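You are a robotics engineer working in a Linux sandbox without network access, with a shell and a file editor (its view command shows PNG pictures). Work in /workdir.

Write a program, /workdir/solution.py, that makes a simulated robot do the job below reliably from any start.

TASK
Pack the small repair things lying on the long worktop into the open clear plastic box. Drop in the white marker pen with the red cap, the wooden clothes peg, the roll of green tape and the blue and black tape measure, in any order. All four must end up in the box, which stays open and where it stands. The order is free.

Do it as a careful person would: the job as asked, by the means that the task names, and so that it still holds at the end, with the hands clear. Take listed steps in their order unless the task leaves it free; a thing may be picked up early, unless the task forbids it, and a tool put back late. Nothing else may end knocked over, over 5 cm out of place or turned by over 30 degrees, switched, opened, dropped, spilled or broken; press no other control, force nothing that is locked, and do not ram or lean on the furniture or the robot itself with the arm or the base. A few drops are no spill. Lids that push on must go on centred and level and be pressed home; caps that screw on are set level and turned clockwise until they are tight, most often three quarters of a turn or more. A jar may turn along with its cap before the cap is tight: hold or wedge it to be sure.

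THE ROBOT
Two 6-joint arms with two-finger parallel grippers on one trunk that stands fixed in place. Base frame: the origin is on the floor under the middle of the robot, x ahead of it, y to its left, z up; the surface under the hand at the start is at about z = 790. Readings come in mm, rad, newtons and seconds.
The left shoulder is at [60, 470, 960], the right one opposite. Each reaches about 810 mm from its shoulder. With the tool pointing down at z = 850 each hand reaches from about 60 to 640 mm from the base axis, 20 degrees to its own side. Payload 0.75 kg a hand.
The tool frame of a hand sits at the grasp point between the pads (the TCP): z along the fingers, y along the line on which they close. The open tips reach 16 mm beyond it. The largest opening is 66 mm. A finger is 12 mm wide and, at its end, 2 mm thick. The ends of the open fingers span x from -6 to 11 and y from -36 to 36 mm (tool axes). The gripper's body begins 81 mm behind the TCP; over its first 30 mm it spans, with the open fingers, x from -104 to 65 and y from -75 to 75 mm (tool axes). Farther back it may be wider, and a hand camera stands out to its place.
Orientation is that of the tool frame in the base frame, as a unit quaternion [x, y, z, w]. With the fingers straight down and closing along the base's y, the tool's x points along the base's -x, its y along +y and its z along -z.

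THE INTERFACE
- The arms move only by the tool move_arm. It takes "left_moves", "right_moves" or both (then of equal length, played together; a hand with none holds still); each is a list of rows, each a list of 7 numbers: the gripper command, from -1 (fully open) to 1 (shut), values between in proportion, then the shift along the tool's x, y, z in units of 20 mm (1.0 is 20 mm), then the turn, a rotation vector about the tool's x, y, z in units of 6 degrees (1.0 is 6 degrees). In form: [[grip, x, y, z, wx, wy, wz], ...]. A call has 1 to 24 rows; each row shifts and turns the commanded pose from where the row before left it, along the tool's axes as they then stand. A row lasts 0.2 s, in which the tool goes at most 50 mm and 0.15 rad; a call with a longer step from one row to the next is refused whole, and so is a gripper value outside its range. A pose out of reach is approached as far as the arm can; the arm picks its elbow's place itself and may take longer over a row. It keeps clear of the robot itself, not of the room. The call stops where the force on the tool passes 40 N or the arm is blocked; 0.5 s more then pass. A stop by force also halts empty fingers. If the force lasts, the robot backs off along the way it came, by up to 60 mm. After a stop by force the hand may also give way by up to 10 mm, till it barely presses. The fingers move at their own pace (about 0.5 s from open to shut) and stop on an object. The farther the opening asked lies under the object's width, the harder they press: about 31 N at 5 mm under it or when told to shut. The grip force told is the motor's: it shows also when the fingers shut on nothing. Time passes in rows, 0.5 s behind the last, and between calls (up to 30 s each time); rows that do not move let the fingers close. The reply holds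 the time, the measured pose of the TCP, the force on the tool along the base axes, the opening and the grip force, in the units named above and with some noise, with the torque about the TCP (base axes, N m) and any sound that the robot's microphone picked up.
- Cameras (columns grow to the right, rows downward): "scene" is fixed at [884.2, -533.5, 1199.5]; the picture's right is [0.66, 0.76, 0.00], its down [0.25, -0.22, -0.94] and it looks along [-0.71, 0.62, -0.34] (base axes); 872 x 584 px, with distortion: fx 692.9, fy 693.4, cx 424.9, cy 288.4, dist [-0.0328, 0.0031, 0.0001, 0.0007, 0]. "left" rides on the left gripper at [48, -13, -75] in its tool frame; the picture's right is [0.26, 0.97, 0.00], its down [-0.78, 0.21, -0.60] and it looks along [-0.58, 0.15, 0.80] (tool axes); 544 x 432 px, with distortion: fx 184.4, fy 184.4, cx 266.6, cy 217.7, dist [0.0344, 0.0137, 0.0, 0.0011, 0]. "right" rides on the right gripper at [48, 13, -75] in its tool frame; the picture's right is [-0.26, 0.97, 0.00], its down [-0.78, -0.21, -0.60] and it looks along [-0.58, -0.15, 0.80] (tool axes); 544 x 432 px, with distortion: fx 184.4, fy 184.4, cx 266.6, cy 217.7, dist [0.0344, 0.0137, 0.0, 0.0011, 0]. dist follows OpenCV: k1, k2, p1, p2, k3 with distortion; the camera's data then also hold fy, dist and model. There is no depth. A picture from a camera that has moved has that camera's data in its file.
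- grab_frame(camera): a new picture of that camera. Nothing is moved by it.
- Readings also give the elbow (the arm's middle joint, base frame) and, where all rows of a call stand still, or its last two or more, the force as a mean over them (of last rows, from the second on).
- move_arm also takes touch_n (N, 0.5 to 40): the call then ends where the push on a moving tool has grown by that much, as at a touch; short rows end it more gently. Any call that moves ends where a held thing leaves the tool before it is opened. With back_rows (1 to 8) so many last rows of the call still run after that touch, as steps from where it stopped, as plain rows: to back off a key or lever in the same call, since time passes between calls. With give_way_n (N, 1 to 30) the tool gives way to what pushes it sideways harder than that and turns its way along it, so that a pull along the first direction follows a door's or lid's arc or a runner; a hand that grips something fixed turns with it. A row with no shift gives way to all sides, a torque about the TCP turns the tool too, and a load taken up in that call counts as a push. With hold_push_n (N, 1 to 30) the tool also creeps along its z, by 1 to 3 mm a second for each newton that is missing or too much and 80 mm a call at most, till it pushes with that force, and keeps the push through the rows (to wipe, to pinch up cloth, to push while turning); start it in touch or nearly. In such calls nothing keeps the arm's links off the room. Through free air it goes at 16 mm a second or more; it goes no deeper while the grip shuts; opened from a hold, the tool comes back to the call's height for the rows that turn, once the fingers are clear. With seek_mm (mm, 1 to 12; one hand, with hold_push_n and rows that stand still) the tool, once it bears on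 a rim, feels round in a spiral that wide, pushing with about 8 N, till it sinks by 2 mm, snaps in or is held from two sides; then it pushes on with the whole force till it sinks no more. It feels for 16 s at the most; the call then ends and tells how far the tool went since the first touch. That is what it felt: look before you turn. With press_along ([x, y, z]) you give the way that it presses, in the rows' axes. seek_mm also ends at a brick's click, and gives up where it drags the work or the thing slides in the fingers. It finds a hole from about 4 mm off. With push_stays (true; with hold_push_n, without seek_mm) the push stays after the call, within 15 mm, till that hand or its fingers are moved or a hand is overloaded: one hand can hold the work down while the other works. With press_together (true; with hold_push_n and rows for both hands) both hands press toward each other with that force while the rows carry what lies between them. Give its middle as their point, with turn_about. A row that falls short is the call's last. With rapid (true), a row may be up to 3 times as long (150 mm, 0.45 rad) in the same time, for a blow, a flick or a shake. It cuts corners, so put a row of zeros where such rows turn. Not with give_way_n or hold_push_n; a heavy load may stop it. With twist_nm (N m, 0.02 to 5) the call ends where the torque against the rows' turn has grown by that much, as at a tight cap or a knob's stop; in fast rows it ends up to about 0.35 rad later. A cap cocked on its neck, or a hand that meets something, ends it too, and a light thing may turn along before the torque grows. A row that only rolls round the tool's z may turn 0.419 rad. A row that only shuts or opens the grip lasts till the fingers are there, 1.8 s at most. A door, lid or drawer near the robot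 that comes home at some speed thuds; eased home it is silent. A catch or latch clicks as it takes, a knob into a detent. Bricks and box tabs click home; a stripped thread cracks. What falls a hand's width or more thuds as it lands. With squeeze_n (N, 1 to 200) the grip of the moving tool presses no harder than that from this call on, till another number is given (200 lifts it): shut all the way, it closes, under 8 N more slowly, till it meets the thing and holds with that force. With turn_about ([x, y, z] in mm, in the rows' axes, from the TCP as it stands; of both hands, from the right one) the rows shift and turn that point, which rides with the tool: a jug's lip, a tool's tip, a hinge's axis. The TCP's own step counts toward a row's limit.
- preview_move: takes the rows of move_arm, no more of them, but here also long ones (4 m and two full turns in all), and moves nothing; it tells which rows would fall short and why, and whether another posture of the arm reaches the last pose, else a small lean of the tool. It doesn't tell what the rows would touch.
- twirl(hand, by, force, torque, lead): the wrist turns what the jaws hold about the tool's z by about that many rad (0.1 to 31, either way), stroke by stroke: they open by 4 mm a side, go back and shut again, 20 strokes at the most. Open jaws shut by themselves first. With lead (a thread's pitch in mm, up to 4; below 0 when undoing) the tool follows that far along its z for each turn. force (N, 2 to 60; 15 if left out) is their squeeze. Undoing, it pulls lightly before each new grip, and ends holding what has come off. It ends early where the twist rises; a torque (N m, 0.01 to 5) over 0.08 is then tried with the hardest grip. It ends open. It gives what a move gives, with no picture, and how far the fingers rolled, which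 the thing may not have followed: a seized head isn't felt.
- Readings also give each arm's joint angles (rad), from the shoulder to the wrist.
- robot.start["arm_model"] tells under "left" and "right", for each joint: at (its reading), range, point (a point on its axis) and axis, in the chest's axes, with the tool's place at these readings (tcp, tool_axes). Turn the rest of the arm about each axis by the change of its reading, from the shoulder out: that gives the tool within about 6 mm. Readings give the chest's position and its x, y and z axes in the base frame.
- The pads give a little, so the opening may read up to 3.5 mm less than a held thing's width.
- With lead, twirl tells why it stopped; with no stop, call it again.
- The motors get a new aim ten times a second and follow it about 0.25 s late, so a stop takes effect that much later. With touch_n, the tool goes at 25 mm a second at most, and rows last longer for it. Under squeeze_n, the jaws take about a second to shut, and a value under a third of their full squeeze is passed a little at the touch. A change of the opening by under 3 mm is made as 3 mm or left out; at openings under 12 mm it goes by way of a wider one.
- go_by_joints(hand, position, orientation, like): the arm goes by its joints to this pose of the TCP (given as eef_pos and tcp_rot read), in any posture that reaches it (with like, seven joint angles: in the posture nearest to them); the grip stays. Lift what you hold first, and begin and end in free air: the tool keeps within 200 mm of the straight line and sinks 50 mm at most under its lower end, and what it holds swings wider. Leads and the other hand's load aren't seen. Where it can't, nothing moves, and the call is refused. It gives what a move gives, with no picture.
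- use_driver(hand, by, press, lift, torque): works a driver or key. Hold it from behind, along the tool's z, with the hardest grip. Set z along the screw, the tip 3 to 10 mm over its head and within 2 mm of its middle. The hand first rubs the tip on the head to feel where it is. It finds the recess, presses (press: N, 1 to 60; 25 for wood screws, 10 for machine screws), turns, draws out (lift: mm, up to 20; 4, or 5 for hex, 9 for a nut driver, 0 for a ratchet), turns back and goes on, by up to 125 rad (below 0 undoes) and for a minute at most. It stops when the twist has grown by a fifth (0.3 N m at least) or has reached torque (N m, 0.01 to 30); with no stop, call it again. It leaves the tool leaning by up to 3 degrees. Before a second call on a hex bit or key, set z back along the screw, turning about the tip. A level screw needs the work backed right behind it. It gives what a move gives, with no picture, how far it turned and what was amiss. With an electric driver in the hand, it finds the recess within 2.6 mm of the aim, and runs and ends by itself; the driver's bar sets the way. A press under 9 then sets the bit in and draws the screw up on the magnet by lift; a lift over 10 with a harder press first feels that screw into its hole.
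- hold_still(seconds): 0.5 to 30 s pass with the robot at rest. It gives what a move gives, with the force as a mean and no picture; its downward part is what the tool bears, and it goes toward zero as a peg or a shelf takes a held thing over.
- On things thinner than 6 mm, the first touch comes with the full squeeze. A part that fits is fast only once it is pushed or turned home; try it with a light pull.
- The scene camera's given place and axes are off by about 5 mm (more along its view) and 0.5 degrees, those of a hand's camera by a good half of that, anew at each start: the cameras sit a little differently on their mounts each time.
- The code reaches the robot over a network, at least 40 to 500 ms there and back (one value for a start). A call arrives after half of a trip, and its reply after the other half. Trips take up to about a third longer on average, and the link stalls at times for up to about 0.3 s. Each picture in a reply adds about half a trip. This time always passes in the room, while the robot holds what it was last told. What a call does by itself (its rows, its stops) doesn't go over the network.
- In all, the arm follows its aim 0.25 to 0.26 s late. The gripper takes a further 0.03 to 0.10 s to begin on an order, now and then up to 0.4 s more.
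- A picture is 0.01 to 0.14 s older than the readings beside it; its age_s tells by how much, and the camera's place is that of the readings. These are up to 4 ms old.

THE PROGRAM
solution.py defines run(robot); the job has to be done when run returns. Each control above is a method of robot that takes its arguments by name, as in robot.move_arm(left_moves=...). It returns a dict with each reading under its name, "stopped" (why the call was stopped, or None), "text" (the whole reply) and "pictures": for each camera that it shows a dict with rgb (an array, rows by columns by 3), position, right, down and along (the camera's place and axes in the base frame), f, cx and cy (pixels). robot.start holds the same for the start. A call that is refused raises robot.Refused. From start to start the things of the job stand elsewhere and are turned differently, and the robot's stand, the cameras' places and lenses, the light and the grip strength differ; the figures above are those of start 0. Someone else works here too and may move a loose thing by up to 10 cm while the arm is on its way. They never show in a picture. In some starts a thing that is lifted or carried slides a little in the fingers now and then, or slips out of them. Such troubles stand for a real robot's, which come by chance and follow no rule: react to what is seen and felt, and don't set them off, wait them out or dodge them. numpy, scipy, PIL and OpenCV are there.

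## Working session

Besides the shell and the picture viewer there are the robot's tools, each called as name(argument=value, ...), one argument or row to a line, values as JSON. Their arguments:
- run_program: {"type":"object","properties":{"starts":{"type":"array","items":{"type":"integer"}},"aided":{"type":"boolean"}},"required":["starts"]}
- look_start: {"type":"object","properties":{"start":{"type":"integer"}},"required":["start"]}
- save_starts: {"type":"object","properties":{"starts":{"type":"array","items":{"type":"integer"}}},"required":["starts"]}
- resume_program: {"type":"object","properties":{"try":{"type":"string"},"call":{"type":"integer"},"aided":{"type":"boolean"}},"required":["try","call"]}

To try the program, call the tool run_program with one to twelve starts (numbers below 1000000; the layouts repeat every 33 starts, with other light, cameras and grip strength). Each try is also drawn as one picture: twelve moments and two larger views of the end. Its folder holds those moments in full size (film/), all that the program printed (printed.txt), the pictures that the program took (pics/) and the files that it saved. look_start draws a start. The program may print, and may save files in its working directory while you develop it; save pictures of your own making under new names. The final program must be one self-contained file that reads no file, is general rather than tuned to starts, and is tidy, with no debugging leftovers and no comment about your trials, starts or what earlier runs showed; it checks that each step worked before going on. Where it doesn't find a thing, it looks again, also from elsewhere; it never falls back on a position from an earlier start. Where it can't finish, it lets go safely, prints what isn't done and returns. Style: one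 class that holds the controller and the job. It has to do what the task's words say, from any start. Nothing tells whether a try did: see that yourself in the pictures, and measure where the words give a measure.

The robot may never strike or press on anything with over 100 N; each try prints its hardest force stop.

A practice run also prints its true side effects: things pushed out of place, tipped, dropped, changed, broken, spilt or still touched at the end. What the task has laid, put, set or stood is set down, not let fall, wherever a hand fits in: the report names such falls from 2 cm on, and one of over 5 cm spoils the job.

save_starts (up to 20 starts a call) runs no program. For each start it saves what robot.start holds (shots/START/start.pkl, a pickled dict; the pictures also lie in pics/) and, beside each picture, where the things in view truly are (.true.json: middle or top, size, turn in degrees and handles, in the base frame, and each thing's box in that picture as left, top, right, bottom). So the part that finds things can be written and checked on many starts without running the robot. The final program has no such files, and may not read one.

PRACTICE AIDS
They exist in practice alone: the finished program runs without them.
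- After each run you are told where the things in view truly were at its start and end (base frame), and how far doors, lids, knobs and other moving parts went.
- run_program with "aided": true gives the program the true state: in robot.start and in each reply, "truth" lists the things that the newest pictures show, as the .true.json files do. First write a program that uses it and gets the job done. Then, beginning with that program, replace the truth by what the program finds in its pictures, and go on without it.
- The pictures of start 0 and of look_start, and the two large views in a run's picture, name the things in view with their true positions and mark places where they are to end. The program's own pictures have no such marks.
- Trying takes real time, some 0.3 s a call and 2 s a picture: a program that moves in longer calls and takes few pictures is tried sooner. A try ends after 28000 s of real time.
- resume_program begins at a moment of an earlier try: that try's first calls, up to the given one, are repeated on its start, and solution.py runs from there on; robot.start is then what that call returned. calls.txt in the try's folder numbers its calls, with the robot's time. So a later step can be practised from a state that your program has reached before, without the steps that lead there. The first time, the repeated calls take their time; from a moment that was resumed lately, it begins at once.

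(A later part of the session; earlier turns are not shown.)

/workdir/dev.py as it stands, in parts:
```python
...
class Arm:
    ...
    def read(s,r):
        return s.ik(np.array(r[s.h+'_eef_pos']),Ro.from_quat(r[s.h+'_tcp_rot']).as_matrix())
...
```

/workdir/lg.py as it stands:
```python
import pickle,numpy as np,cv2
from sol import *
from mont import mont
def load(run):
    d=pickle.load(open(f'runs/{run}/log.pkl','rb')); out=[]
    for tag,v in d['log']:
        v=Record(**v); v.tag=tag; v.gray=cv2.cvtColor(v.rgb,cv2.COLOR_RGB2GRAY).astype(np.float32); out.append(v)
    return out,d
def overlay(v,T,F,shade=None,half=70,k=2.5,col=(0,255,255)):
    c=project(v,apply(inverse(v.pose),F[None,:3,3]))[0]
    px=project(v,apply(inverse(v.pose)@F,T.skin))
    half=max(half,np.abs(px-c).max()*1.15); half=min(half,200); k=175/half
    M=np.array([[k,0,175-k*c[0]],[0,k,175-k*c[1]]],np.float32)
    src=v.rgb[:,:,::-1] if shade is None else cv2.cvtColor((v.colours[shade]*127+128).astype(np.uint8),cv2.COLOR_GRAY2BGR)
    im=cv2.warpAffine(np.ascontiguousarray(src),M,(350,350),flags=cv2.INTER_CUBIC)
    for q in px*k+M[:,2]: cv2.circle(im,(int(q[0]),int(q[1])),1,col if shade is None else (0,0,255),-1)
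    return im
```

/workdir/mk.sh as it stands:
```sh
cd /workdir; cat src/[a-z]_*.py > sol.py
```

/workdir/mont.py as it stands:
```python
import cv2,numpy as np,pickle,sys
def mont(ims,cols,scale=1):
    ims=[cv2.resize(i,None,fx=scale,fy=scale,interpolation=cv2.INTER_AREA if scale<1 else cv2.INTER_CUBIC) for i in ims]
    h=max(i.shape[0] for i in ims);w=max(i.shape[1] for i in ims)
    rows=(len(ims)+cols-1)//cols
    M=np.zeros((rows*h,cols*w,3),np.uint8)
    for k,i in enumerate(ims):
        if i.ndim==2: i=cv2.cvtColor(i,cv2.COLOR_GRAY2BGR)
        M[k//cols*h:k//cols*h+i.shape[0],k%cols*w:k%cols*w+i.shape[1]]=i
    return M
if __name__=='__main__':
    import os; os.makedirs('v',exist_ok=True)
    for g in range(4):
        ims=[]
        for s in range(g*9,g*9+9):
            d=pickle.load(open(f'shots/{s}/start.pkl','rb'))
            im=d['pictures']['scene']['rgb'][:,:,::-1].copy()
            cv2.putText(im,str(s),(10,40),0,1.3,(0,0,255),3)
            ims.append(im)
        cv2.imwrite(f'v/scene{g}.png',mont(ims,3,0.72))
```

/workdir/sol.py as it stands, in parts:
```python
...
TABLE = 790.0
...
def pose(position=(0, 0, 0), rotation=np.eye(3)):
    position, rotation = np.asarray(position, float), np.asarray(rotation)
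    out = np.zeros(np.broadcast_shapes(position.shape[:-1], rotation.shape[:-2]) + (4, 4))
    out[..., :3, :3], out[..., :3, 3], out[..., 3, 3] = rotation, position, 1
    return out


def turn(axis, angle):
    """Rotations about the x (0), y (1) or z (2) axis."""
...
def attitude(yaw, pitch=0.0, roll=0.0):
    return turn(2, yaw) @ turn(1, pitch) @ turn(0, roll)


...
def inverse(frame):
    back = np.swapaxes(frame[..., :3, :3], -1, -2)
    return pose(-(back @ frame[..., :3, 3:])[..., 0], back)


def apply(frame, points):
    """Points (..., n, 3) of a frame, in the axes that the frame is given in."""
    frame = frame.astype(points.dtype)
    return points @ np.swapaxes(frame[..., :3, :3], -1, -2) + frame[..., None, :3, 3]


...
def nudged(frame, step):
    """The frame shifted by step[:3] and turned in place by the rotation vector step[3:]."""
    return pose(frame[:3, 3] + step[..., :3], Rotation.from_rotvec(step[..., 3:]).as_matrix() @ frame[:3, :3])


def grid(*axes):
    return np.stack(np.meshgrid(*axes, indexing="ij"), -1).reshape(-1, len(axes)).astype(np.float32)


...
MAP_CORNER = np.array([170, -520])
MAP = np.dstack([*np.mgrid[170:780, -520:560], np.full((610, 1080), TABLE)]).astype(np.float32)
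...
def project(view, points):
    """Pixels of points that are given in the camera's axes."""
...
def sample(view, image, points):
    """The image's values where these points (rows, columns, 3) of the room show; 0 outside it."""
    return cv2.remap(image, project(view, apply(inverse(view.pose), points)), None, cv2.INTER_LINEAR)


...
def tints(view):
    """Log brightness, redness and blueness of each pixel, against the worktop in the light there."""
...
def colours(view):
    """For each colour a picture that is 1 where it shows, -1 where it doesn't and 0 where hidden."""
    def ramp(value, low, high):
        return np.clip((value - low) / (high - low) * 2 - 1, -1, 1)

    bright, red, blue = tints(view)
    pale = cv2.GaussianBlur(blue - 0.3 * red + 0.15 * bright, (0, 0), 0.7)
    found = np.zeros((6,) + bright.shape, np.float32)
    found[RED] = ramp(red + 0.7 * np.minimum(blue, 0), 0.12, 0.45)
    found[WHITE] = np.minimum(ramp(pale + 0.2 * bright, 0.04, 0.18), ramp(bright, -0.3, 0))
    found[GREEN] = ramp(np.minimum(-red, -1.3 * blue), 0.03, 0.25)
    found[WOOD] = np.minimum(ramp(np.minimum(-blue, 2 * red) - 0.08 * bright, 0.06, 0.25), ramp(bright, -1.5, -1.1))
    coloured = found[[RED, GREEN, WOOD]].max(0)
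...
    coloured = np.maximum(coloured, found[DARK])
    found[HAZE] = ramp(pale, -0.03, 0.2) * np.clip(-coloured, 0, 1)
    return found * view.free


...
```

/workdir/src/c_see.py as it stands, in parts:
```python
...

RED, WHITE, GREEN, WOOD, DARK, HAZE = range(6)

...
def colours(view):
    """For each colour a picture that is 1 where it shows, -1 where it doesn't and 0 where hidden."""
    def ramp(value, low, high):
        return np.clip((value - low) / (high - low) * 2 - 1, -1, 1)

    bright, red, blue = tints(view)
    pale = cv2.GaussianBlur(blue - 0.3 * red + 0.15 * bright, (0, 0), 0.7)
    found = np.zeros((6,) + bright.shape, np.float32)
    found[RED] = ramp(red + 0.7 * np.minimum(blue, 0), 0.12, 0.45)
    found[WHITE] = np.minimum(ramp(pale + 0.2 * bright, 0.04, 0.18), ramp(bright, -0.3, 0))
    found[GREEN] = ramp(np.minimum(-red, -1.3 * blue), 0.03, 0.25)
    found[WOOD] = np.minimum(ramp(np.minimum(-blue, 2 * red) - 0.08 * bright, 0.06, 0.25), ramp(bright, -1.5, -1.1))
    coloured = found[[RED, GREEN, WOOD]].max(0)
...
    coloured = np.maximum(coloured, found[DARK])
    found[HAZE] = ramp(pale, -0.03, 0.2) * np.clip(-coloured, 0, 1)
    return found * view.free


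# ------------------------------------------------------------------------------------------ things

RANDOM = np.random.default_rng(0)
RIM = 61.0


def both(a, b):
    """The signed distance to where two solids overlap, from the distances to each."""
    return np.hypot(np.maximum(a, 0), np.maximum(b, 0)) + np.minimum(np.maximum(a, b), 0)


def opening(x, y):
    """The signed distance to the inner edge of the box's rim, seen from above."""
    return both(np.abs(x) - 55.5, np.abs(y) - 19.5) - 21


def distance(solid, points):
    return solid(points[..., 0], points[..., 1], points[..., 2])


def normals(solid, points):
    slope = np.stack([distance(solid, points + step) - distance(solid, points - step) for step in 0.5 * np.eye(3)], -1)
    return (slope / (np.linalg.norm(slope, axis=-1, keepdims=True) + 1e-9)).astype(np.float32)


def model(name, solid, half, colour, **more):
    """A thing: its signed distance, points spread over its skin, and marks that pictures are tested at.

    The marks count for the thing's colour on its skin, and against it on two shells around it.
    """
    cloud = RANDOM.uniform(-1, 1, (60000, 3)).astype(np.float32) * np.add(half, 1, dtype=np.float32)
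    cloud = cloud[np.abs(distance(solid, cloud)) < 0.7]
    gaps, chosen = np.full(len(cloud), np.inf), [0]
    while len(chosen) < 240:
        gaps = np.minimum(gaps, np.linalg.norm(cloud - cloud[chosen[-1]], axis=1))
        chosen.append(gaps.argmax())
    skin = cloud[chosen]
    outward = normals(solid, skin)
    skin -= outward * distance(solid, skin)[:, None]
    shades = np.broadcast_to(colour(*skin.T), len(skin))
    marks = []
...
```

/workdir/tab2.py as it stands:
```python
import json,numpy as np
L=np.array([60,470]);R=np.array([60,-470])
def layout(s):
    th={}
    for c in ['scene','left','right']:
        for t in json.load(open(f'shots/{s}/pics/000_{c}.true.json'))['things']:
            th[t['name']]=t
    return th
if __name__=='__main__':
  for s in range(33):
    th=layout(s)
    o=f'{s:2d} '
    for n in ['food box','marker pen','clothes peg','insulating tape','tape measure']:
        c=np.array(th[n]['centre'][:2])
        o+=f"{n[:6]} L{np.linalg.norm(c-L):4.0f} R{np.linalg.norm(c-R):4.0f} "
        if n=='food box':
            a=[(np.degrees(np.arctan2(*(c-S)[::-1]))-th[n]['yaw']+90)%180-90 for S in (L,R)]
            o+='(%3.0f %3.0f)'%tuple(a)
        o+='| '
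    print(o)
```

View /workdir/v/a.png

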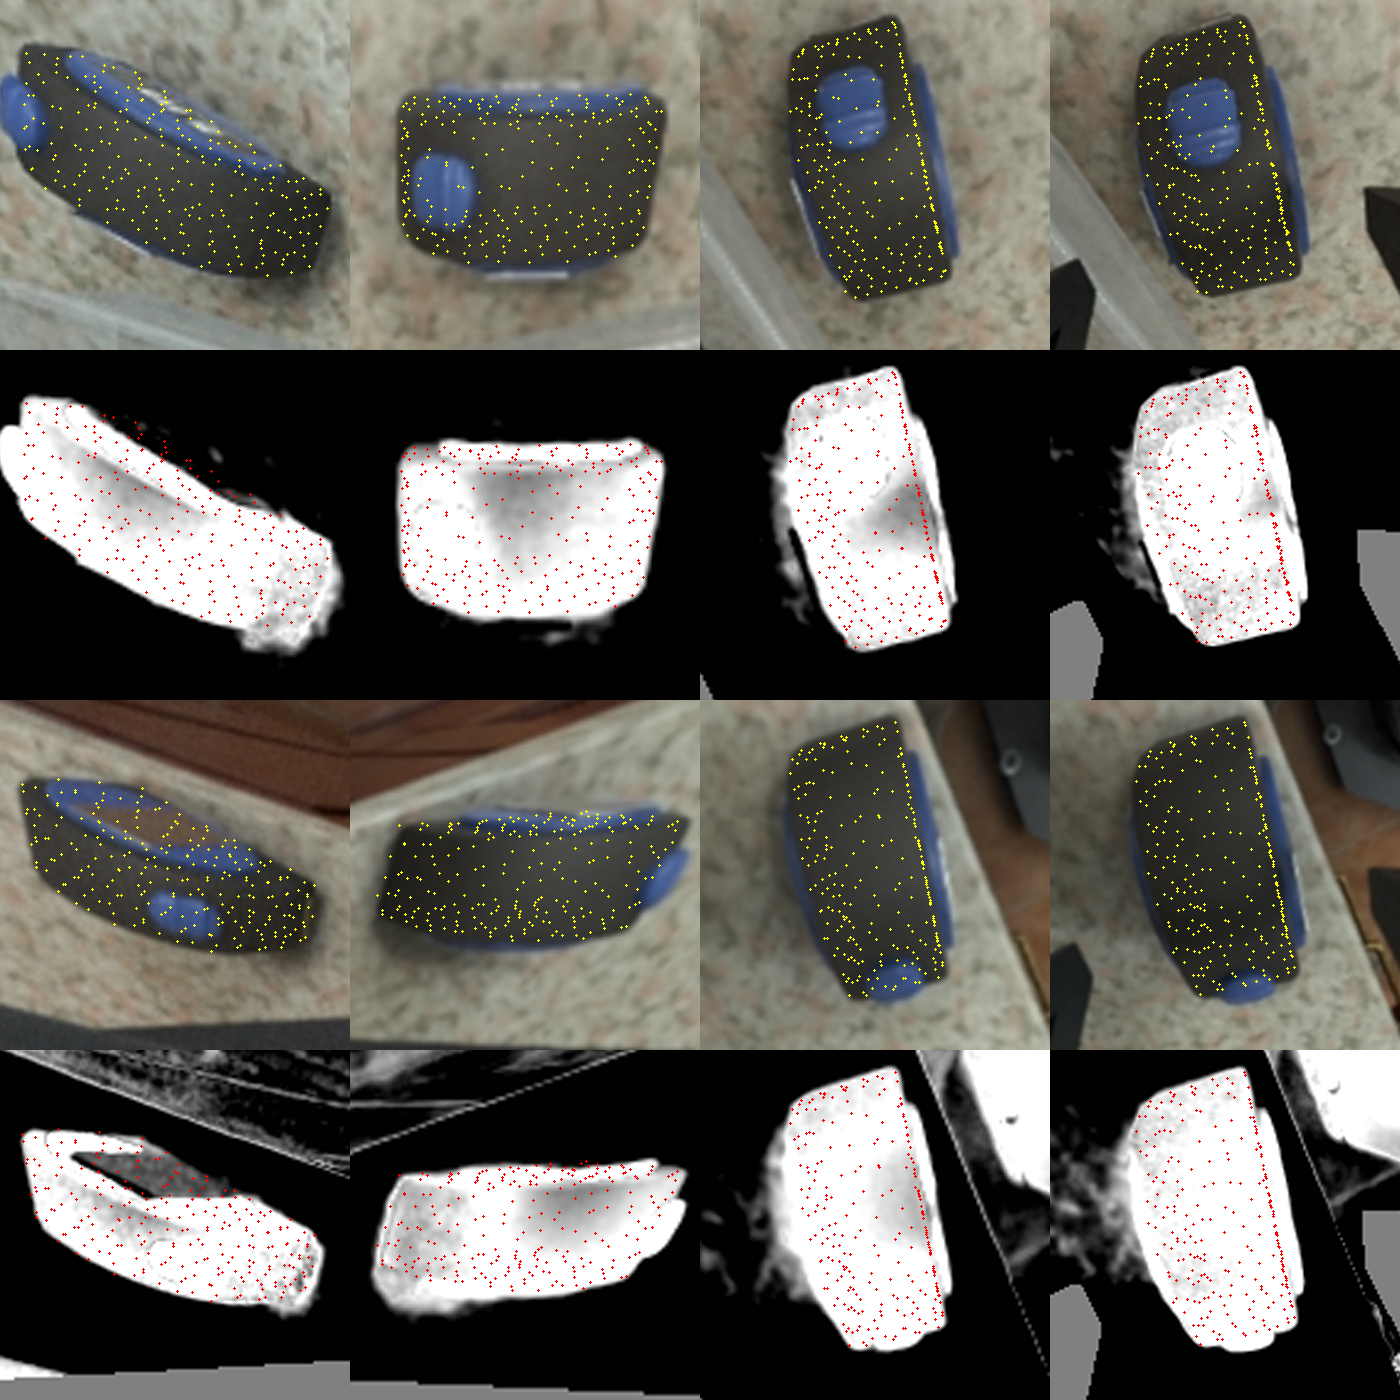

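```bash
cd /workdir; python - <<'E'
s=open('src/c_see.py').read()
s=s[:s.index('# ------------------------------------------------------------------------------------------ things')]
s=s.replace("found[HAZE] = ramp(pale, -0.03, 0.2) * np.clip(-coloured, 0, 1)","found[HAZE] = np.minimum(ramp(pale, -0.03, 0.16), ramp(-pale, -0.45, -0.25)) * np.clip(-coloured, 0, 1)")
s=s.replace("RED, WHITE, GREEN, WOOD, DARK, HAZE = range(6)","RED, WHITE, GREEN, WOOD, DARK, HAZE, PLAIN = range(7)").replace("np.zeros((6,) + bright.shape","np.zeros((7,) + bright.shape")
s=s.replace("    return found * view.free","    found[PLAIN] = ramp(-np.hypot(np.hypot(red, blue), 0.3 * bright), -0.25, -0.15)\n    return found * view.free")
s+='''# ------------------------------------------------------------------------------------------ things

RANDOM = np.random.default_rng(0)
RIM = 61.0


def both(a, b):
    """The signed distance to where two solids overlap, from the distances to each."""
    return np.hypot(np.maximum(a, 0), np.maximum(b, 0)) + np.minimum(np.maximum(a, b), 0)


def cavity(x, y, z):
    """The signed distance to the inside of the box's walls, at the height z over its underside."""
    depth = np.maximum(RIM - z, 0)
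    radius = 21 - 0.05 * depth
    return both(np.abs(x) - 76.5 + 0.127 * depth + radius, np.abs(y) - 40.5 + 0.144 * depth + radius) - radius


def box_solid(x, y, z):
    return both(np.maximum(cavity(x, y, RIM) - 4.5, np.minimum(-cavity(x, y, z), z - 2)), z - RIM)


def measure_solid(x, y, z):
    case = both(both(np.hypot(x * (1 + 0.0015 * np.minimum(z, 0)), np.maximum(z, 0)) - 33, -33 - z), np.abs(y) - 14)
    return np.minimum(case, both(np.hypot(x, z) - 27, np.abs(y) - 16))


def distance(solid, points):
    return solid(points[..., 0], points[..., 1], points[..., 2])


def surface(solid, half):
    """Points that cover a solid's surface densely."""
    cloud = (RANDOM.uniform(-1, 1, (40000, 3)) * np.add(half, 2)).astype(np.float32)
    cloud = cloud[np.abs(distance(solid, cloud) - 0.5) < 1.2][:4000]
    slope = np.stack([distance(solid, cloud + step) - distance(solid, cloud - step) for step in 0.05 * np.eye(3)], -1)
    return (cloud - 10 * slope * distance(solid, cloud)[:, None]).astype(np.float32)


def spread_out(cloud, count):
    gaps, chosen = np.full(len(cloud), np.inf), [np.abs(cloud).sum(1).argmax()]
    while len(chosen) < count:
        gaps = np.minimum(gaps, np.linalg.norm(cloud - cloud[chosen[-1]], axis=1))
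        chosen.append(gaps.argmax())
    return cloud[chosen]


def ring(edge, z):
    """Points at the height z on the line where edge(x, y) is zero."""
    points = grid(np.arange(-85, 85, 0.5), np.arange(-50, 50, 0.5), [z])
    return points[np.abs(edge(points[:, 0], points[:, 1])) < 0.1]


def model(name, solid, cloud, parts, rest, band, **more):
    """A thing.  Its parts are (colour, sign, points): the outline of the points has that colour
    inside (sign 1) or outside (-1), for at least the width `band`.  `rest` is its usual height."""
    return Record(name=name, solid=solid, skin=spread_out(cloud, 120), parts=parts, rest=rest, band=band, **more)


def marker_model():
    def solid(x, y, z):
        return both(np.hypot(y, z) - 8.8, np.abs(x) - 67.5)

    cloud = surface(solid, (67.5, 9, 9))
    x = cloud[:, 0]
    return model("marker pen", solid, cloud, [(RED, 1, cloud[x > 20]), (WHITE, 1, cloud[(x > -60) & (x < 18)]),
                                              (RED, 1, cloud[x < -60])], 9.0, 6)


def measure_model():
    cloud = surface(measure_solid, (35, 16, 33))
    return model("tape measure", measure_solid, cloud, [(DARK, 1, cloud)], 33.0, 10)


def peg_model():
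    def solid(x, y, z):
        return both(both(np.abs(x) - 36, np.abs(y) - 6), np.abs(z) - 5)

    cloud = surface(solid, (36, 6, 5))
    return model("clothes peg", solid, cloud, [(WOOD, 1, cloud)], 5.0, 5)


def roll_model():
    def solid(x, y, z):
        return both(np.abs(np.hypot(x, y) - 23.5) - 7.5, np.abs(z) - 9.5)

    cloud = surface(solid, (31, 31, 9.5))
    core = ring(lambda x, y: np.hypot(x, y) - 18.5, 9.5)
    return model("roll of tape", solid, cloud, [(GREEN, 1, cloud), (GREEN, -1, core)], 9.5, 8)


def box_model():
    rim = np.vstack([ring(lambda x, y: cavity(x, y, RIM) - 4.5, z) for z in (RIM - 6, RIM)])
    cloud = np.vstack([rim, ring(lambda x, y: cavity(x, y, 2) - 1, 1)])
    return model("box", box_solid, cloud, [(HAZE, 1, rim), (HAZE, 1, cloud)], 0.0, 9)


MARKER, MEASURE, PEG, ROLL, BOX = marker_model(), measure_model(), peg_model(), roll_model(), box_model()

# ------------------------------------------------------------------------------------ finding things


def minimise(cost, centre, spread, rounds=10, count=140):
    """Cross-entropy search; gives the best trial and its cost."""
    centre, shape = np.array(centre, float), np.diag(np.square(spread, dtype=float))
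    best = centre
    for _ in range(rounds):
        trials = RANDOM.multivariate_normal(centre, shape, count, check_valid="ignore")
        trials[0], trials[1] = best, centre
        costs = cost(trials)
        elite = trials[np.argsort(costs)[:count // 7]]
        best, centre, shape = elite[0], elite.mean(0), 0.7 * np.cov(elite.T) + 0.3 * shape
    return best, costs.min()


def marks(thing, eye):
    """Points on both sides of the thing's outlines as seen from the eye: (colour, points, weights)."""
    ahead = -eye / np.linalg.norm(eye)
    across = np.linalg.svd(ahead[None])[2][1:]
    offsets = thing.band * np.array([-1, -0.5, -0.17, 0.17, 0.5, 1])
    found = []
    for colour, sign, points in thing.parts:
        flat = (points - eye) @ across.T / ((points - eye) @ ahead)[:, None]
        hull = cv2.convexHull((1000 * flat).astype(np.float32), returnPoints=False)[:, 0]
        hull = np.append(hull, hull[0])
        way = np.cumsum(np.r_[0, np.linalg.norm(np.diff(flat[hull], axis=0), axis=1)]) * np.linalg.norm(eye)
        stations = np.linspace(0, way[-1], int(np.clip(way[-1] / 5, 8, 64)), endpoint=False)
        line = np.stack([np.interp(stations, way, axis) for axis in points[hull].T], -1)
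        outward = np.cross(np.roll(line, -1, 0) - np.roll(line, 1, 0), line - eye)
        outward *= np.sign(np.sum(outward * (line - line.mean(0)))) / np.linalg.norm(outward, axis=1, keepdims=True)
        shells = (line[:, None] + offsets[:, None] * outward[:, None]).reshape(-1, 3)
        found.append((colour, shells.astype(np.float32), np.tile(-sign * np.sign(offsets), len(line))))
    total = sum(len(weights) for _, _, weights in found)
    return [(colour, shells, (weights / total).astype(np.float32)) for colour, shells, weights in found]


def visible(thing, view, frame):
    """The share of the thing that lies in the picture and clear of the fingers."""
    return sample(view, view.free, apply(frame, thing.skin)[None]).mean()


def fit(thing, views, guess, spread):
    """The pose near the guess that suits the pictures best, and its score (1 for a perfect match).

    spread tells how far each of the three shifts and three turns may be off.
    """
    frame, score = guess, 0.0
    for share in (1.0, 0.35):
        tests = [(view, marks(thing, (inverse(frame) @ view.pose)[:3, 3])) for view in views
                 if visible(thing, view, frame) > 0.1]

        def cost(steps):
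            frames, total = nudged(frame, steps), np.zeros(len(steps))
            for view, groups in tests:
                seen = inverse(view.pose) @ frames
                for colour, points, weights in groups:
                    pixels = project(view, apply(seen, points))
                    total -= cv2.remap(view.colours[colour], pixels, None, cv2.INTER_LINEAR) @ weights
            return total

        step, lowest = minimise(cost, np.zeros(6), np.multiply(spread, share), 7)
        frame = nudged(frame, step)
        score = -lowest / max(0.5, sum(visible(thing, view, frame) for view, _ in tests))
    return frame, score


def merged(views, colour, height):
    """How much of the views shows the colour (0 to 2) at each second place of the map, at a height."""
    level = MAP[::2, ::2] + np.float32([0, 0, height])
    cover = sum(sample(view, view.free * np.float32(1), level) for view in views)
    return sum(sample(view, view.colours[colour] + view.free, level) for view in views) / (cover + 0.5)


def candidates(thing, views, rest, region, count=3):
    """Likely poses within the region for a thing that lies like `rest`."""
    height = rest[2, 3] - TABLE + apply(pose(rotation=rest[:3, :3]), thing.parts[0][2])[:, 2].mean()
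    groups = marks(thing, 1000 * rest[2, :3])
    images = {colour: merged(views, colour, height) for colour in {part[0] for part in thing.parts}}
    turns = pose(rotation=turn(2, np.arange(36) * np.pi / 18) @ rest[:3, :3])
    scores = np.zeros((len(turns),) + region.shape, np.float32)
    for score, frame in zip(scores, turns):
        for colour, points, weights in groups:
            kernel = np.zeros((105, 105), np.float32)
            np.add.at(kernel, tuple(np.round(apply(frame, points)[:, :2] / 2 + 52).astype(int).T), weights)
            score += cv2.filter2D(images[colour], -1, cv2.GaussianBlur(kernel, (0, 0), 0.7))
    peaks = np.where(region, scores.max(0), -np.inf).astype(np.float32)
    for _ in range(count):
        i, j = np.unravel_index(peaks.argmax(), peaks.shape)
        yield pose((*MAP[2 * i, 2 * j, :2], rest[2, 3])) @ turns[scores[:, i, j].argmax()]
        cv2.circle(peaks, (int(j), int(i)), 15, -np.inf, -1)


def find_worktop(views):
    """The part of the map (each second place) that the worktop covers."""
    plain = cv2.morphologyEx((merged(views, PLAIN, 0) > 1.1).astype(np.uint8), cv2.MORPH_OPEN, np.ones((15, 15)))
    outline = max(cv2.findContours(plain, cv2.RETR_EXTERNAL, cv2.CHAIN_APPROX_SIMPLE)[0], key=cv2.contourArea)
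    return cv2.fillConvexPoly(np.zeros_like(plain), cv2.convexHull(outline), 1)


'''
open('src/c_see.py','w').write(s)
E
sh mk.sh; cat > ft.py <<'E'
from lg import *
from tab2 import layout
import glob,time
N={'marker pen':MARKER,'tape measure':MEASURE,'clothes peg':PEG,'insulating tape':ROLL,'food box':BOX}
def yaw(F): return np.degrees(np.arctan2(F[1,0],F[0,0]))
ims=[]
for r in sorted(glob.glob('runs/00[89]_*')):
    V,d=load(r[5:]); L=layout(int(r.split('start')[1]))
    for v in V: v.colours=colours(v)
    out=[];t0=time.time(); W=find_worktop(V[:10]); ims.append(np.dstack([W*80,merged(V[:10],PLAIN,0)*127,merged(V[:10],HAZE,58)*127]).astype(np.uint8))
    for n,T in N.items():
        res=[fit(T,V[:10],c,(5,5,0,0,0,.15)) for c in candidates(T,V[:10],pose((0,0,TABLE+T.rest)),W>0)]
        res.sort(key=lambda a:-a[1]); F=res[0][0]
        sec=max([0]+[s for G,s in res if np.linalg.norm((G-F)[:3,3])>80])
        per=360 if T is MARKER else 180
        dy=lambda F:((yaw(F)-L[n]['yaw']+per/2)%per-per/2)*(T is not ROLL)
        s=f"{n[:6]} {res[0][1]:.2f}/{sec:.2f} {(F[:2,3]-L[n]['centre'][:2]).round(1)} {dy(F):.0f}"
        G,sc=fit(T,V[:10],F,(3,3,5,.1,.1,.05)); s+=f' dz {G[2,3]-F[2,3]:.1f} |'
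        for v in V[10:]:
            if v.tag==n:
                G,sc=fit(T,[v],F,(5,5,0,0,0,.1)); s+=f" {sc:.2f} {(G-F)[:2,3].round(1)} {dy(G):.0f};"
        out.append(s)
    print(r,round(time.time()-t0,1)); print('\n'.join('   '+o for o in out))
cv2.imwrite('v/a.png',mont(ims,3))
E
python ft.py
```

```text
runs/008_start0 5.6
   marker 0.73/0.36 [-2.8 -5.5] 0 dz -0.3 | 0.70 [0.8 0. ] 1; 0.71 [ 1.1 -0.5] 0;
   tape m 0.37/0.30 [-123.1  -12.4] 59 dz 17.8 | -0.00 [0. 0.] 59; -0.00 [0. 0.] 59;
   clothe 0.65/0.40 [-1.4 -3.4] -0 dz -0.2 | 0.64 [ 0.4 -0.2] 0; 0.66 [0.5 0.4] 0;
   insula 0.90/0.25 [ 1.  -1.4] 0 dz -0.2 | 0.91 [ 0.1 -0.6] 0; 0.89 [-0.2 -0.9] 0;
   food b 0.34/0.28 [-4.1 -2.6] -0 dz -2.3 | 0.34 [-0.2 -0. ] -1; 0.27 [-1.5  0. ] 0;
runs/008_start1 4.9
   marker 0.65/0.25 [0.5 3. ] -0 dz -0.1 | 0.74 [-0.2 -0.4] -0; 0.70 [ 0.3 -0. ] -0;
   tape m 0.40/0.35 [ -63.4 -167.7] 65 dz 20.0 |
   clothe 0.64/0.41 [-0.1  2.8] 0 dz -1.9 | 0.62 [ 0.2 -0.3] -0; 0.64 [0.4 0.6] -0;
   insula 0.88/0.27 [0.3 2.5] 0 dz 1.5 | 0.89 [ 0.1 -0.2] 0; 0.88 [ 0.1 -0. ] 0;
   food b 0.39/0.17 [-2.2  2.8] 1 dz -1.5 | 0.35 [0.2 0.7] 2; 0.40 [0.4 0. ] -1;
runs/009_start12 4.5
   marker 0.68/0.25 [-3.7 -4.8] -1 dz -0.1 | 0.72 [-0.3 -0.2] -1; 0.71 [-0.4 -0.5] -1;
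   tape m 0.65/0.27 [-102.1  102. ] 16 dz -17.1 | -0.00 [43.7 -7.8] 25; -0.00 [0. 0.] 16;
   clothe 0.65/0.64 [-3.1 -5.2] -0 dz -0.1 | 0.62 [1.2 0. ] -1; 0.68 [ 0.9 -0.7] -1;
   insula 0.86/0.29 [-2.8 -5.8] 0 dz 1.1 | 0.90 [0.3 1.3] 0; 0.88 [0.3 1.5] 0;
   food b 0.33/0.23 [-4.3 -5. ] 0 dz -3.0 | 0.29 [ 1.3 -0.4] 0; 0.24 [1.1 0.4] -1;
runs/009_start14 4.6
   marker 0.56/0.26 [-1.6 -1.3] 0 dz -1.3 | 0.75 [-1.1  0. ] 0; 0.67 [-1.1  0.2] 0;
   tape m 0.70/0.10 [-2.7 -0.9] 4 dz -0.8 |
   clothe 0.57/0.00 [-2.8 -1.6] -0 dz -1.8 | 0.64 [-0.5 -1.1] -0; 0.70 [-0.6 -0.8] -0;
   insula 0.88/0.26 [-2.9  0.2] 0 dz 0.9 | 0.91 [0.  0.4] 0; 0.89 [0.2 0.3] 0;
   food b 0.31/0.18 [-6.3 -0.7] 1 dz -2.4 | 0.31 [-1.7  0.6] -1; 0.29 [ 2. -1.] 2;
runs/009_start16 5.0
   marker 0.62/0.26 [1.1 1.9] -0 dz -0.5 | 0.73 [-0.1 -0.1] -0; 0.72 [-0.6 -0.4] -0;
   tape m 0.71/0.00 [2.1 1.5] 1 dz -0.3 | 0.69 [ 1.9 -1.4] 4; 0.69 [ 2.3 -0.7] 7;
   clothe 0.67/0.00 [2.  0.8] 0 dz -1.9 |
   insula 0.88/0.27 [3.3 0.3] 0 dz 1.1 | 0.90 [-0.  -0.5] 0; 0.88 [-0.2 -0.7] 0;
   food b 0.33/0.19 [0.4 0.8] -0 dz -2.5 | 0.40 [0.7 1.8] -1; 0.36 [-1.5 -1.1] 1;
runs/009_start19 4.5
   marker 0.78/0.00 [0.3 1.6] -0 dz 0.3 | 0.80 [0. 0.] -0; 0.82 [-0.2  0.4] -0;
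   tape m 0.52/0.46 [-152.1 -106.5] -54 dz 2.3 |
   clothe 0.59/0.19 [0.9 0.2] -0 dz -1.0 |
   insula 0.83/0.25 [-0.4 -2.9] -0 dz 1.5 | 0.86 [-0.   0.3] -0; 0.86 [-0.3  0.8] -0;
   food b 0.42/0.20 [-2.1 -0.8] 0 dz -2.3 | 0.43 [-0.7  1. ] 0; 0.36 [-0.7 -1.3] 1;
runs/009_start21 4.8
   marker 0.73/0.00 [ 0.6 -1.7] -0 dz 2.0 | 0.74 [ 0.  -0.9] -1; 0.75 [ 0.2 -0.6] -0;
   tape m 0.69/0.12 [ 1.1 -3.7] 1 dz -0.3 | 0.64 [ 4.7 -0.3] -6; 0.71 [4.2 1.1] -8;
   clothe 0.51/0.00 [ 1.1 -1.6] 0 dz -0.3 | 0.57 [-1.6 -0. ] -0; 0.58 [-1.  -0.3] -1;
   insula 0.90/0.26 [ 1.4 -0.8] 0 dz -0.2 | 0.90 [0.1 1.1] 0; 0.88 [-0.1  1.3] 0;
   food b 0.45/0.20 [-2. -1.] -0 dz -2.0 | 0.65 [-0.9  0.3] 0; 0.65 [-1.   0.2] -0;
runs/009_start29 4.5
   marker 0.71/0.30 [-1.9  3.8] -0 dz 0.1 | 0.76 [0.3 0.1] -0; 0.75 [0.2 0.3] -0;
   tape m 0.30/0.27 [9.8 9.2] -68 dz -3.0 | 0.61 [-10.8  -5.2] -1; 0.40 [-6.8 -7.5] -30;
   clothe 0.68/0.45 [-1.8  2.6] 0 dz 0.3 | 0.57 [ 0.1 -0.1] 0; 0.63 [-0.3 -0.4] 0;
   insula 0.82/0.24 [-1.1  2.3] -0 dz 2.1 | 0.90 [-0.2  1. ] -0; 0.87 [-0.   0.9] -0;
   food b 0.45/0.24 [-3.3  3. ] 1 dz -2.9 | 0.42 [ 0.5 -0.2] 0; 0.38 [0.3 0.1] 1;
runs/009_start31 4.7
   marker 0.71/0.00 [-0.3 -2.8] -1 dz -0.3 | 0.73 [ 0.6 -0.3] -0; 0.76 [0.2 0. ] 0;
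   tape m 0.76/0.21 [ 0.8 -2.2] -0 dz 0.3 | 0.70 [ 1.2 -0.2] 4; 0.75 [-1.8  1.1] -1;
   clothe 0.67/0.00 [-1.7 -4.6] 1 dz -2.6 | 0.57 [0.6 0.5] -1; 0.56 [ 0.3 -0. ] -1;
   insula 0.87/0.27 [-0.1 -1.1] -0 dz 0.6 | 0.90 [ 0.2 -0.3] -0; 0.88 [ 0.1 -0.4] -0;
   food b 0.28/0.18 [-3.9 -2.3] 0 dz -3.2 | 0.35 [-0.4  0.8] 0; 0.28 [-1.4  1.4] -0;
runs/009_start8 5.0
   marker 0.73/0.00 [-0.5  3.1] -0 dz -0.1 | 0.83 [ 0.1 -0.4] -0; 0.84 [-0.3  0.1] -0;
   tape m 0.33/0.30 [ -91.3 -168.8] -54 dz 27.7 |
   clothe 0.67/0.45 [-1.2  1.7] 0 dz -2.4 | 0.58 [0.4 0.6] -1; 0.61 [ 0.6 -0.9] -0;
   insula 0.90/0.27 [0.2 2.3] -0 dz 1.0 | 0.91 [0.1 0.5] -0; 0.88 [0.2 0.1] -0;
   food b 0.35/0.22 [-2.4  3.1] -0 dz -2.2 | 0.43 [-0.8  0.4] 0; 0.30 [ 0.9 -0.7] -0;
```

View /workdir/v/a.png

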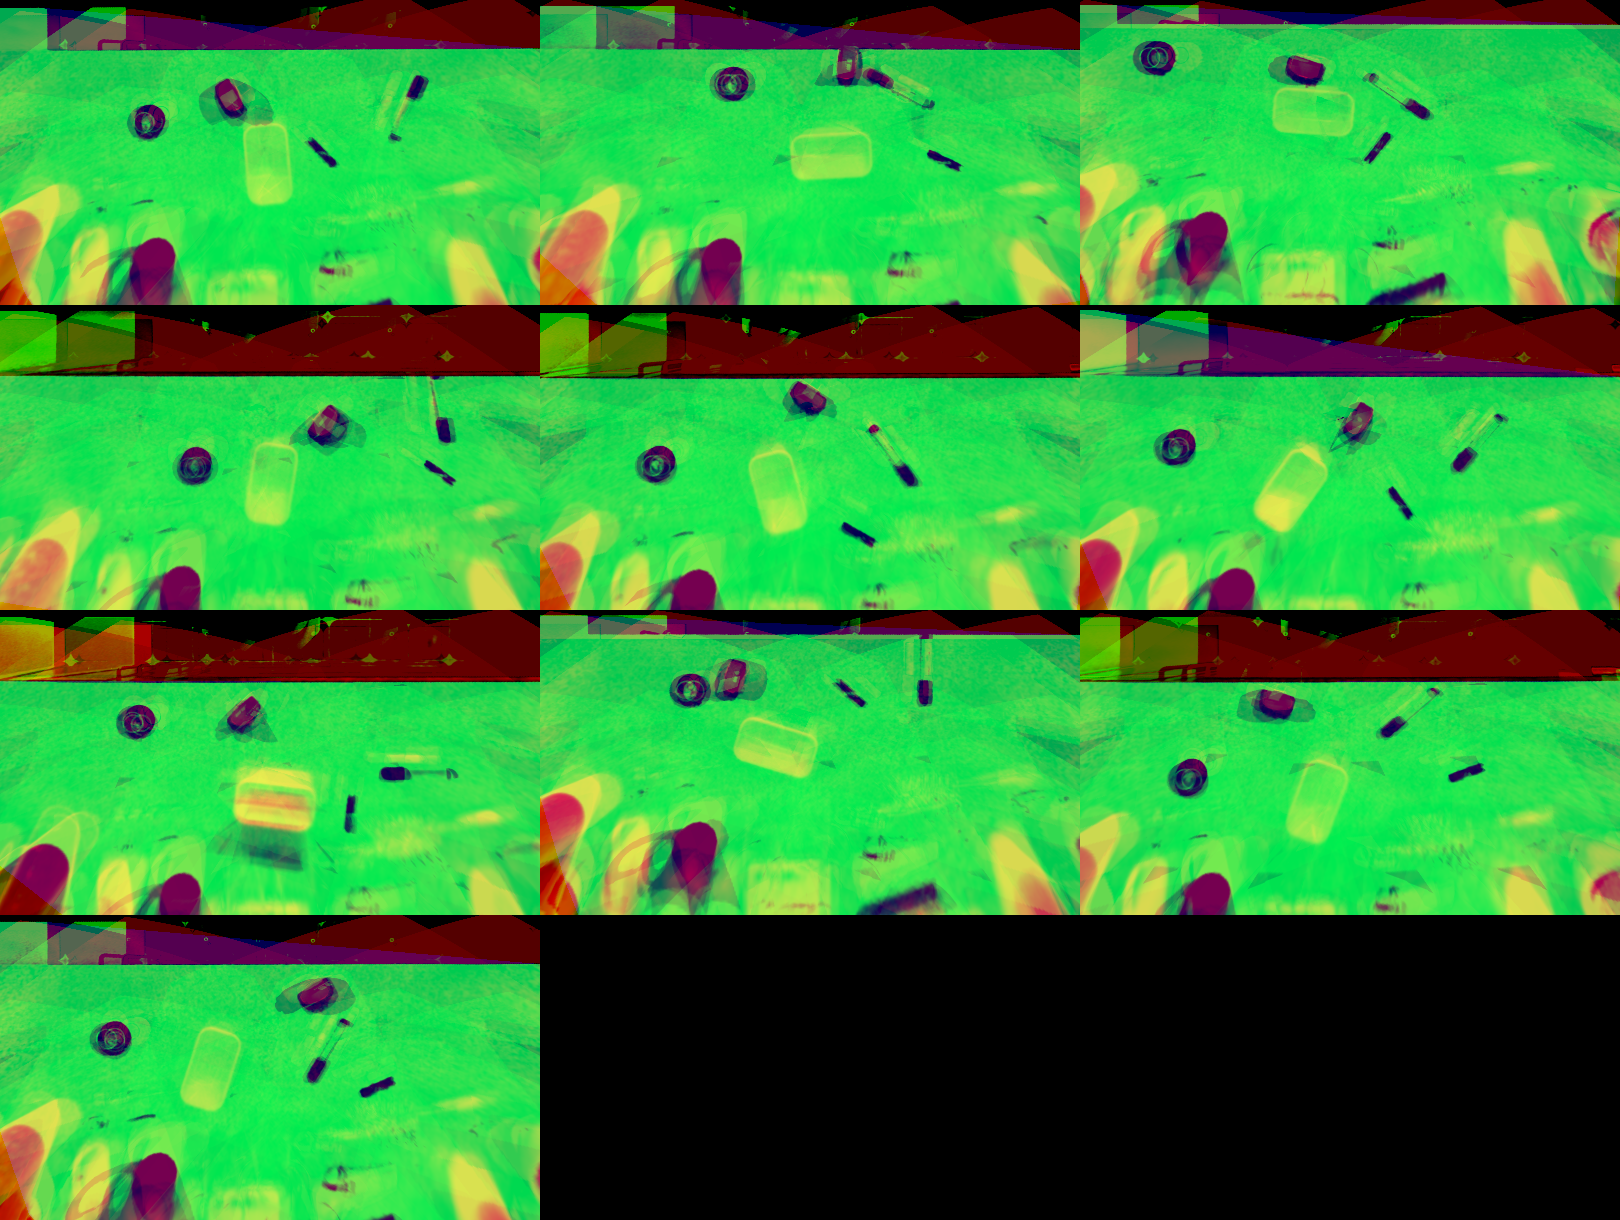

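```bash
cd /workdir; python - <<'E'
from lg import *
from tab2 import layout
ims=[]
for r,off in (('009_start21',(1,-1.5)),('009_start16',(1.5,1))):
    V,d=load(r); t=layout(int(r.split('start')[1]))['tape measure']
    F=pose(np.add(t['centre'],(*off,0)),attitude(np.radians(t['yaw'])))
    for v in V: v.colours=colours(v)
    for v in V:
        if v.tag=='tape measure':
            G,s=fit(MEASURE,[v],F,(5,5,0,0,0,.1))
            l,a,b=tints(v)
            im=overlay(v,MEASURE,G,DARK,half=40)
            v.colours[0]=np.clip(b/0.3,-1,1); v.colours[1]=np.clip(l+0.8,-1,1)
            ims+=[overlay(v,MEASURE,F,half=40),im,overlay(v,MEASURE,F,0,half=40),overlay(v,MEASURE,F,1,half=40)]
cv2.imwrite('v/a.png',mont(ims,4,.85))
E
```

```text
(no output)
```

View /workdir/v/a.png

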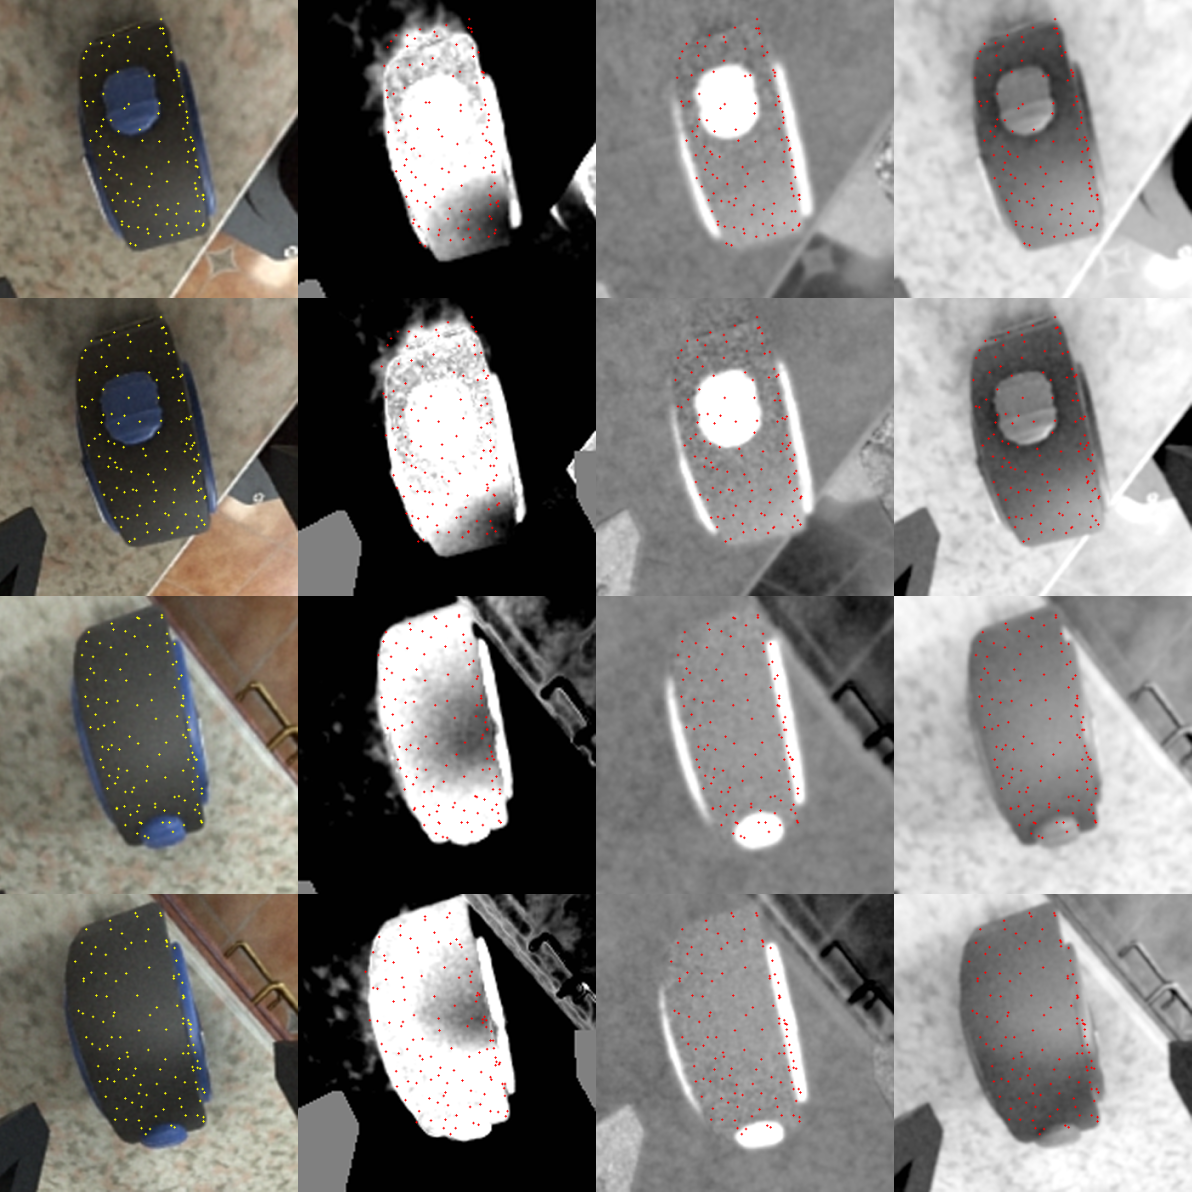

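```bash
cd /workdir; python - <<'E'
s=open('src/c_see.py').read()
s=s.replace("found[DARK] = np.maximum(np.minimum(ramp(-bright, 0.4, 0.85), -coloured), ramp(np.minimum(blue, -2 * red), 0.15, 0.3))\n    coloured = np.maximum(coloured, found[DARK])",
"found[DARK] = np.minimum(ramp(2 * blue - bright, 0.1, 1.2), -coloured)\n    coloured = np.maximum(coloured, ramp(-bright, 0.4, 0.8))")
a=s.index('def find_worktop')
s=s[:a]+'''def front_edge(views):
    """The x at which the worktop begins."""
    return MAP_CORNER[0] + 2 * np.argmax((merged(views, PLAIN, 0) > 1.1).mean(1) > 0.6)


'''
open('src/c_see.py','w').write(s)
s=open('ft.py').read()
s=s.replace("W=find_worktop(V[:10]); ims.append(np.dstack([W*80,merged(V[:10],PLAIN,0)*127,merged(V[:10],HAZE,58)*127]).astype(np.uint8))","e=front_edge(V[:10]); W=(MAP[::2,::2,0]>e)&(np.hypot(MAP[::2,::2,0]-60,abs(MAP[::2,::2,1])-470)<780)")
s=s.replace("print(r,round","print(r,e,round").replace("cv2.imwrite","#")
s=s.replace("    for n,T in N.items():\n","    for n,T in N.items():\n        if sys.argv[1:] and n[:3] not in sys.argv: continue\n").replace("import glob,time","import glob,time,sys")
s=s.replace("res=[fit(T,V[:10],c,(5,5,0,0,0,.15)) for c in candidates(T,V[:10],pose((0,0,TABLE+T.rest)),W>0)]","res=[fit(T,V[:10],c@pose(rotation=turn(2,a)),(5,5,0,0,0,.25)) for c in candidates(T,V[:10],pose((0,0,TABLE+T.rest)),W>0) for a in ((0,1,2) if T is MEASURE else (0,))]")
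open('ft.py','w').write(s)
E
sh mk.sh; python ft.py tap; cat > fb.py <<'E'
from lg import *
import sol,glob
from tab2 import layout
D=[]
for r in sorted(glob.glob('runs/00[89]_*')):
    V,d=load(r[5:]); t=layout(int(r.split('start')[1]))['food box']
    for v in V: v.colours=colours(v)
    F=pose((*t['centre'][:2],790),attitude(np.radians(t['yaw'])))
    V=[v for v in V if visible(BOX,v,F)>0.4]
    F,_=fit(BOX,V,F,(4,4,0,0,0,.05)); D.append((V,F))
# mean haze as function of (offset,z) around the rim, per side facing
off=np.arange(-20,12,0.5); zs=np.arange(-4,70,0.5)
def sc(o,z0,z1,ob,zb):
    rim=np.vstack([ring(lambda x,y:cavity(x,y,RIM)-o,z) for z in (z0,z1)]); cloud=np.vstack([rim,ring(lambda x,y:cavity(x,y,2)-ob,zb)])
    T=Record(parts=[(HAZE,1,rim),(HAZE,1,cloud)],band=3); tot=0;n=0
    for V,F in D:
        for v in V:
            for c,p,w in marks(T,(inverse(F)@v.pose)[:3,3]): tot+=(sample(v,v.colours[c],apply(F,p)[None])@w)[0]
            n+=1
    return tot/n
x=[4.5,55,61,1,1]
for it in range(2):
  for k in range(5):
    r=[(sc(*x[:k],x[k]+d,*x[k+1:]),x[k]+d) for d in (-3,-2,-1,0,1,2,3)]; x[k]=max(r)[1]; print(k,np.round([a for a,_ in r],3),x)
E
python fb.py
```

```text
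runs/008_start0 270 1.0
   tape m 0.61/0.26 [ 0.3 -2.6] -0 dz -0.1 | 0.55 [-0.4  0.5] -3; 0.58 [-0.6  1.4] -0;
runs/008_start1 270 0.8
   tape m 0.52/0.15 [1.  2.5] 5 dz -6.2 |
runs/009_start12 220 1.0
   tape m 0.60/0.25 [-1.9 -6.5] -3 dz -0.8 | 0.61 [-2.9  2.3] 0; 0.67 [-2.8  2.5] -1;
runs/009_start14 314 1.1
   tape m 0.66/0.22 [-2.9 -1.3] 1 dz 2.8 |
runs/009_start16 318 1.0
   tape m 0.62/0.00 [1.8 1.8] 2 dz -0.4 | 0.51 [ 4.  -0.5] 5; 0.60 [3.2 0.8] 12;
runs/009_start19 314 1.0
   tape m 0.57/0.00 [1.  1.1] -2 dz -6.3 |
runs/009_start21 316 1.0
   tape m 0.60/0.17 [ 1.4 -2.9] 0 dz 1.3 | 0.54 [0.9 2.6] -4; 0.59 [-2.4  0.5] -0;
runs/009_start29 220 0.8
   tape m 0.53/0.22 [-1.5  2.5] -0 dz -1.1 | 0.48 [3.6 0.9] -7; 0.48 [5.  0.7] -7;
runs/009_start31 314 0.9
   tape m 0.63/0.23 [ 0.4 -2.3] 0 dz 0.9 | 0.59 [-1.4  0.7] -1; 0.65 [-1.9  0.8] 0;
runs/009_start8 270 0.8
   tape m 0.63/0.28 [-0.6  1.5] 2 dz 3.3 |
0 [0.146 0.173 0.185 0.176 0.151 0.12  0.091] [3.5, 55, 61, 1, 1]
1 [0.182 0.183 0.185 0.185 0.185 0.185 0.183] [3.5, 56, 61, 1, 1]
2 [0.159 0.173 0.182 0.185 0.181 0.171 0.157] [3.5, 56, 61, 1, 1]
3 [0.18  0.183 0.185 0.185 0.184 0.18  0.174] [3.5, 56, 61, 1, 1]
4 [0.182 0.183 0.184 0.185 0.186 0.186 0.186] [3.5, 56, 61, 1, 3]
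0 [0.106 0.142 0.172 0.186 0.179 0.155 0.123] [3.5, 56, 61, 1, 3]
1 [0.184 0.185 0.186 0.186 0.185 0.183 0.181] [3.5, 56, 61, 1, 3]
2 [0.159 0.173 0.183 0.186 0.182 0.171 0.158] [3.5, 56, 61, 1, 3]
3 [0.178 0.181 0.184 0.186 0.186 0.184 0.179] [3.5, 56, 61, 2, 3]
4 [0.182 0.184 0.185 0.186 0.187 0.187 0.186] [3.5, 56, 61, 2, 4]
```

```bash
cd /workdir; sed -i 's/cavity(x, y, RIM) - 4.5, z) for z in (RIM - 6, RIM)/cavity(x, y, RIM) - 3.6, z) for z in (RIM - 5, RIM)/; s/cavity(x, y, 2) - 1, 1)/cavity(x, y, 2) - 1.5, 2)/' src/c_see.py; sh mk.sh; python - <<'E'
from lg import *
from tab2 import layout
ims=[]
def sc(T,v,F): return sum((sample(v,v.colours[c],apply(F,p)[None])@w)[0] for c,p,w in marks(T,(inverse(F)@v.pose)[:3,3]))
for r,off in (('009_start29',(-1.5,2.5)),('009_start16',(1.5,1))):
    V,d=load(r); t=layout(int(r.split('start')[1]))['tape measure']
    F=pose(np.add(t['centre'],(*off,0)),attitude(np.radians(t['yaw'])))
    for v in V:
        if v.tag=='tape measure':
            v.colours=colours(v)
            G,s=fit(MEASURE,[v],F,(5,5,0,0,0,.1))
            print(s,sc(MEASURE,v,G),sc(MEASURE,v,F),(G-F)[:2,3])
            for H in (F,G):
                im=overlay(v,MEASURE,H,DARK,half=40)
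                c=project(v,apply(inverse(v.pose),H[None,:3,3]))[0]; px=project(v,apply(inverse(v.pose)@H,MEASURE.skin)); k=175/max(40,np.abs(px-c).max()*1.15)
                for _,p,w in marks(MEASURE,(inverse(H)@v.pose)[:3,3]):
                    for q,ww in zip((project(v,apply(inverse(v.pose)@H,p))-c)*k+175,w): cv2.circle(im,(int(q[0]),int(q[1])),1,(0,255,0) if ww>0 else (255,100,0),-1)
                ims.append(im)
cv2.imwrite('v/a.png',mont(ims,4,1))
E
```

```text
0.47799280285835266 0.46739122 0.43928975 [4.14144804 1.61325814]
0.4775294065475464 0.47736806 0.41215515 [5.03143853 0.77425131]
0.5140112042427063 0.5119595 0.48274273 [4.2678317  0.27115053]
0.5989360809326172 0.5971213 0.53543806 [3.53479027 1.68253825]
```

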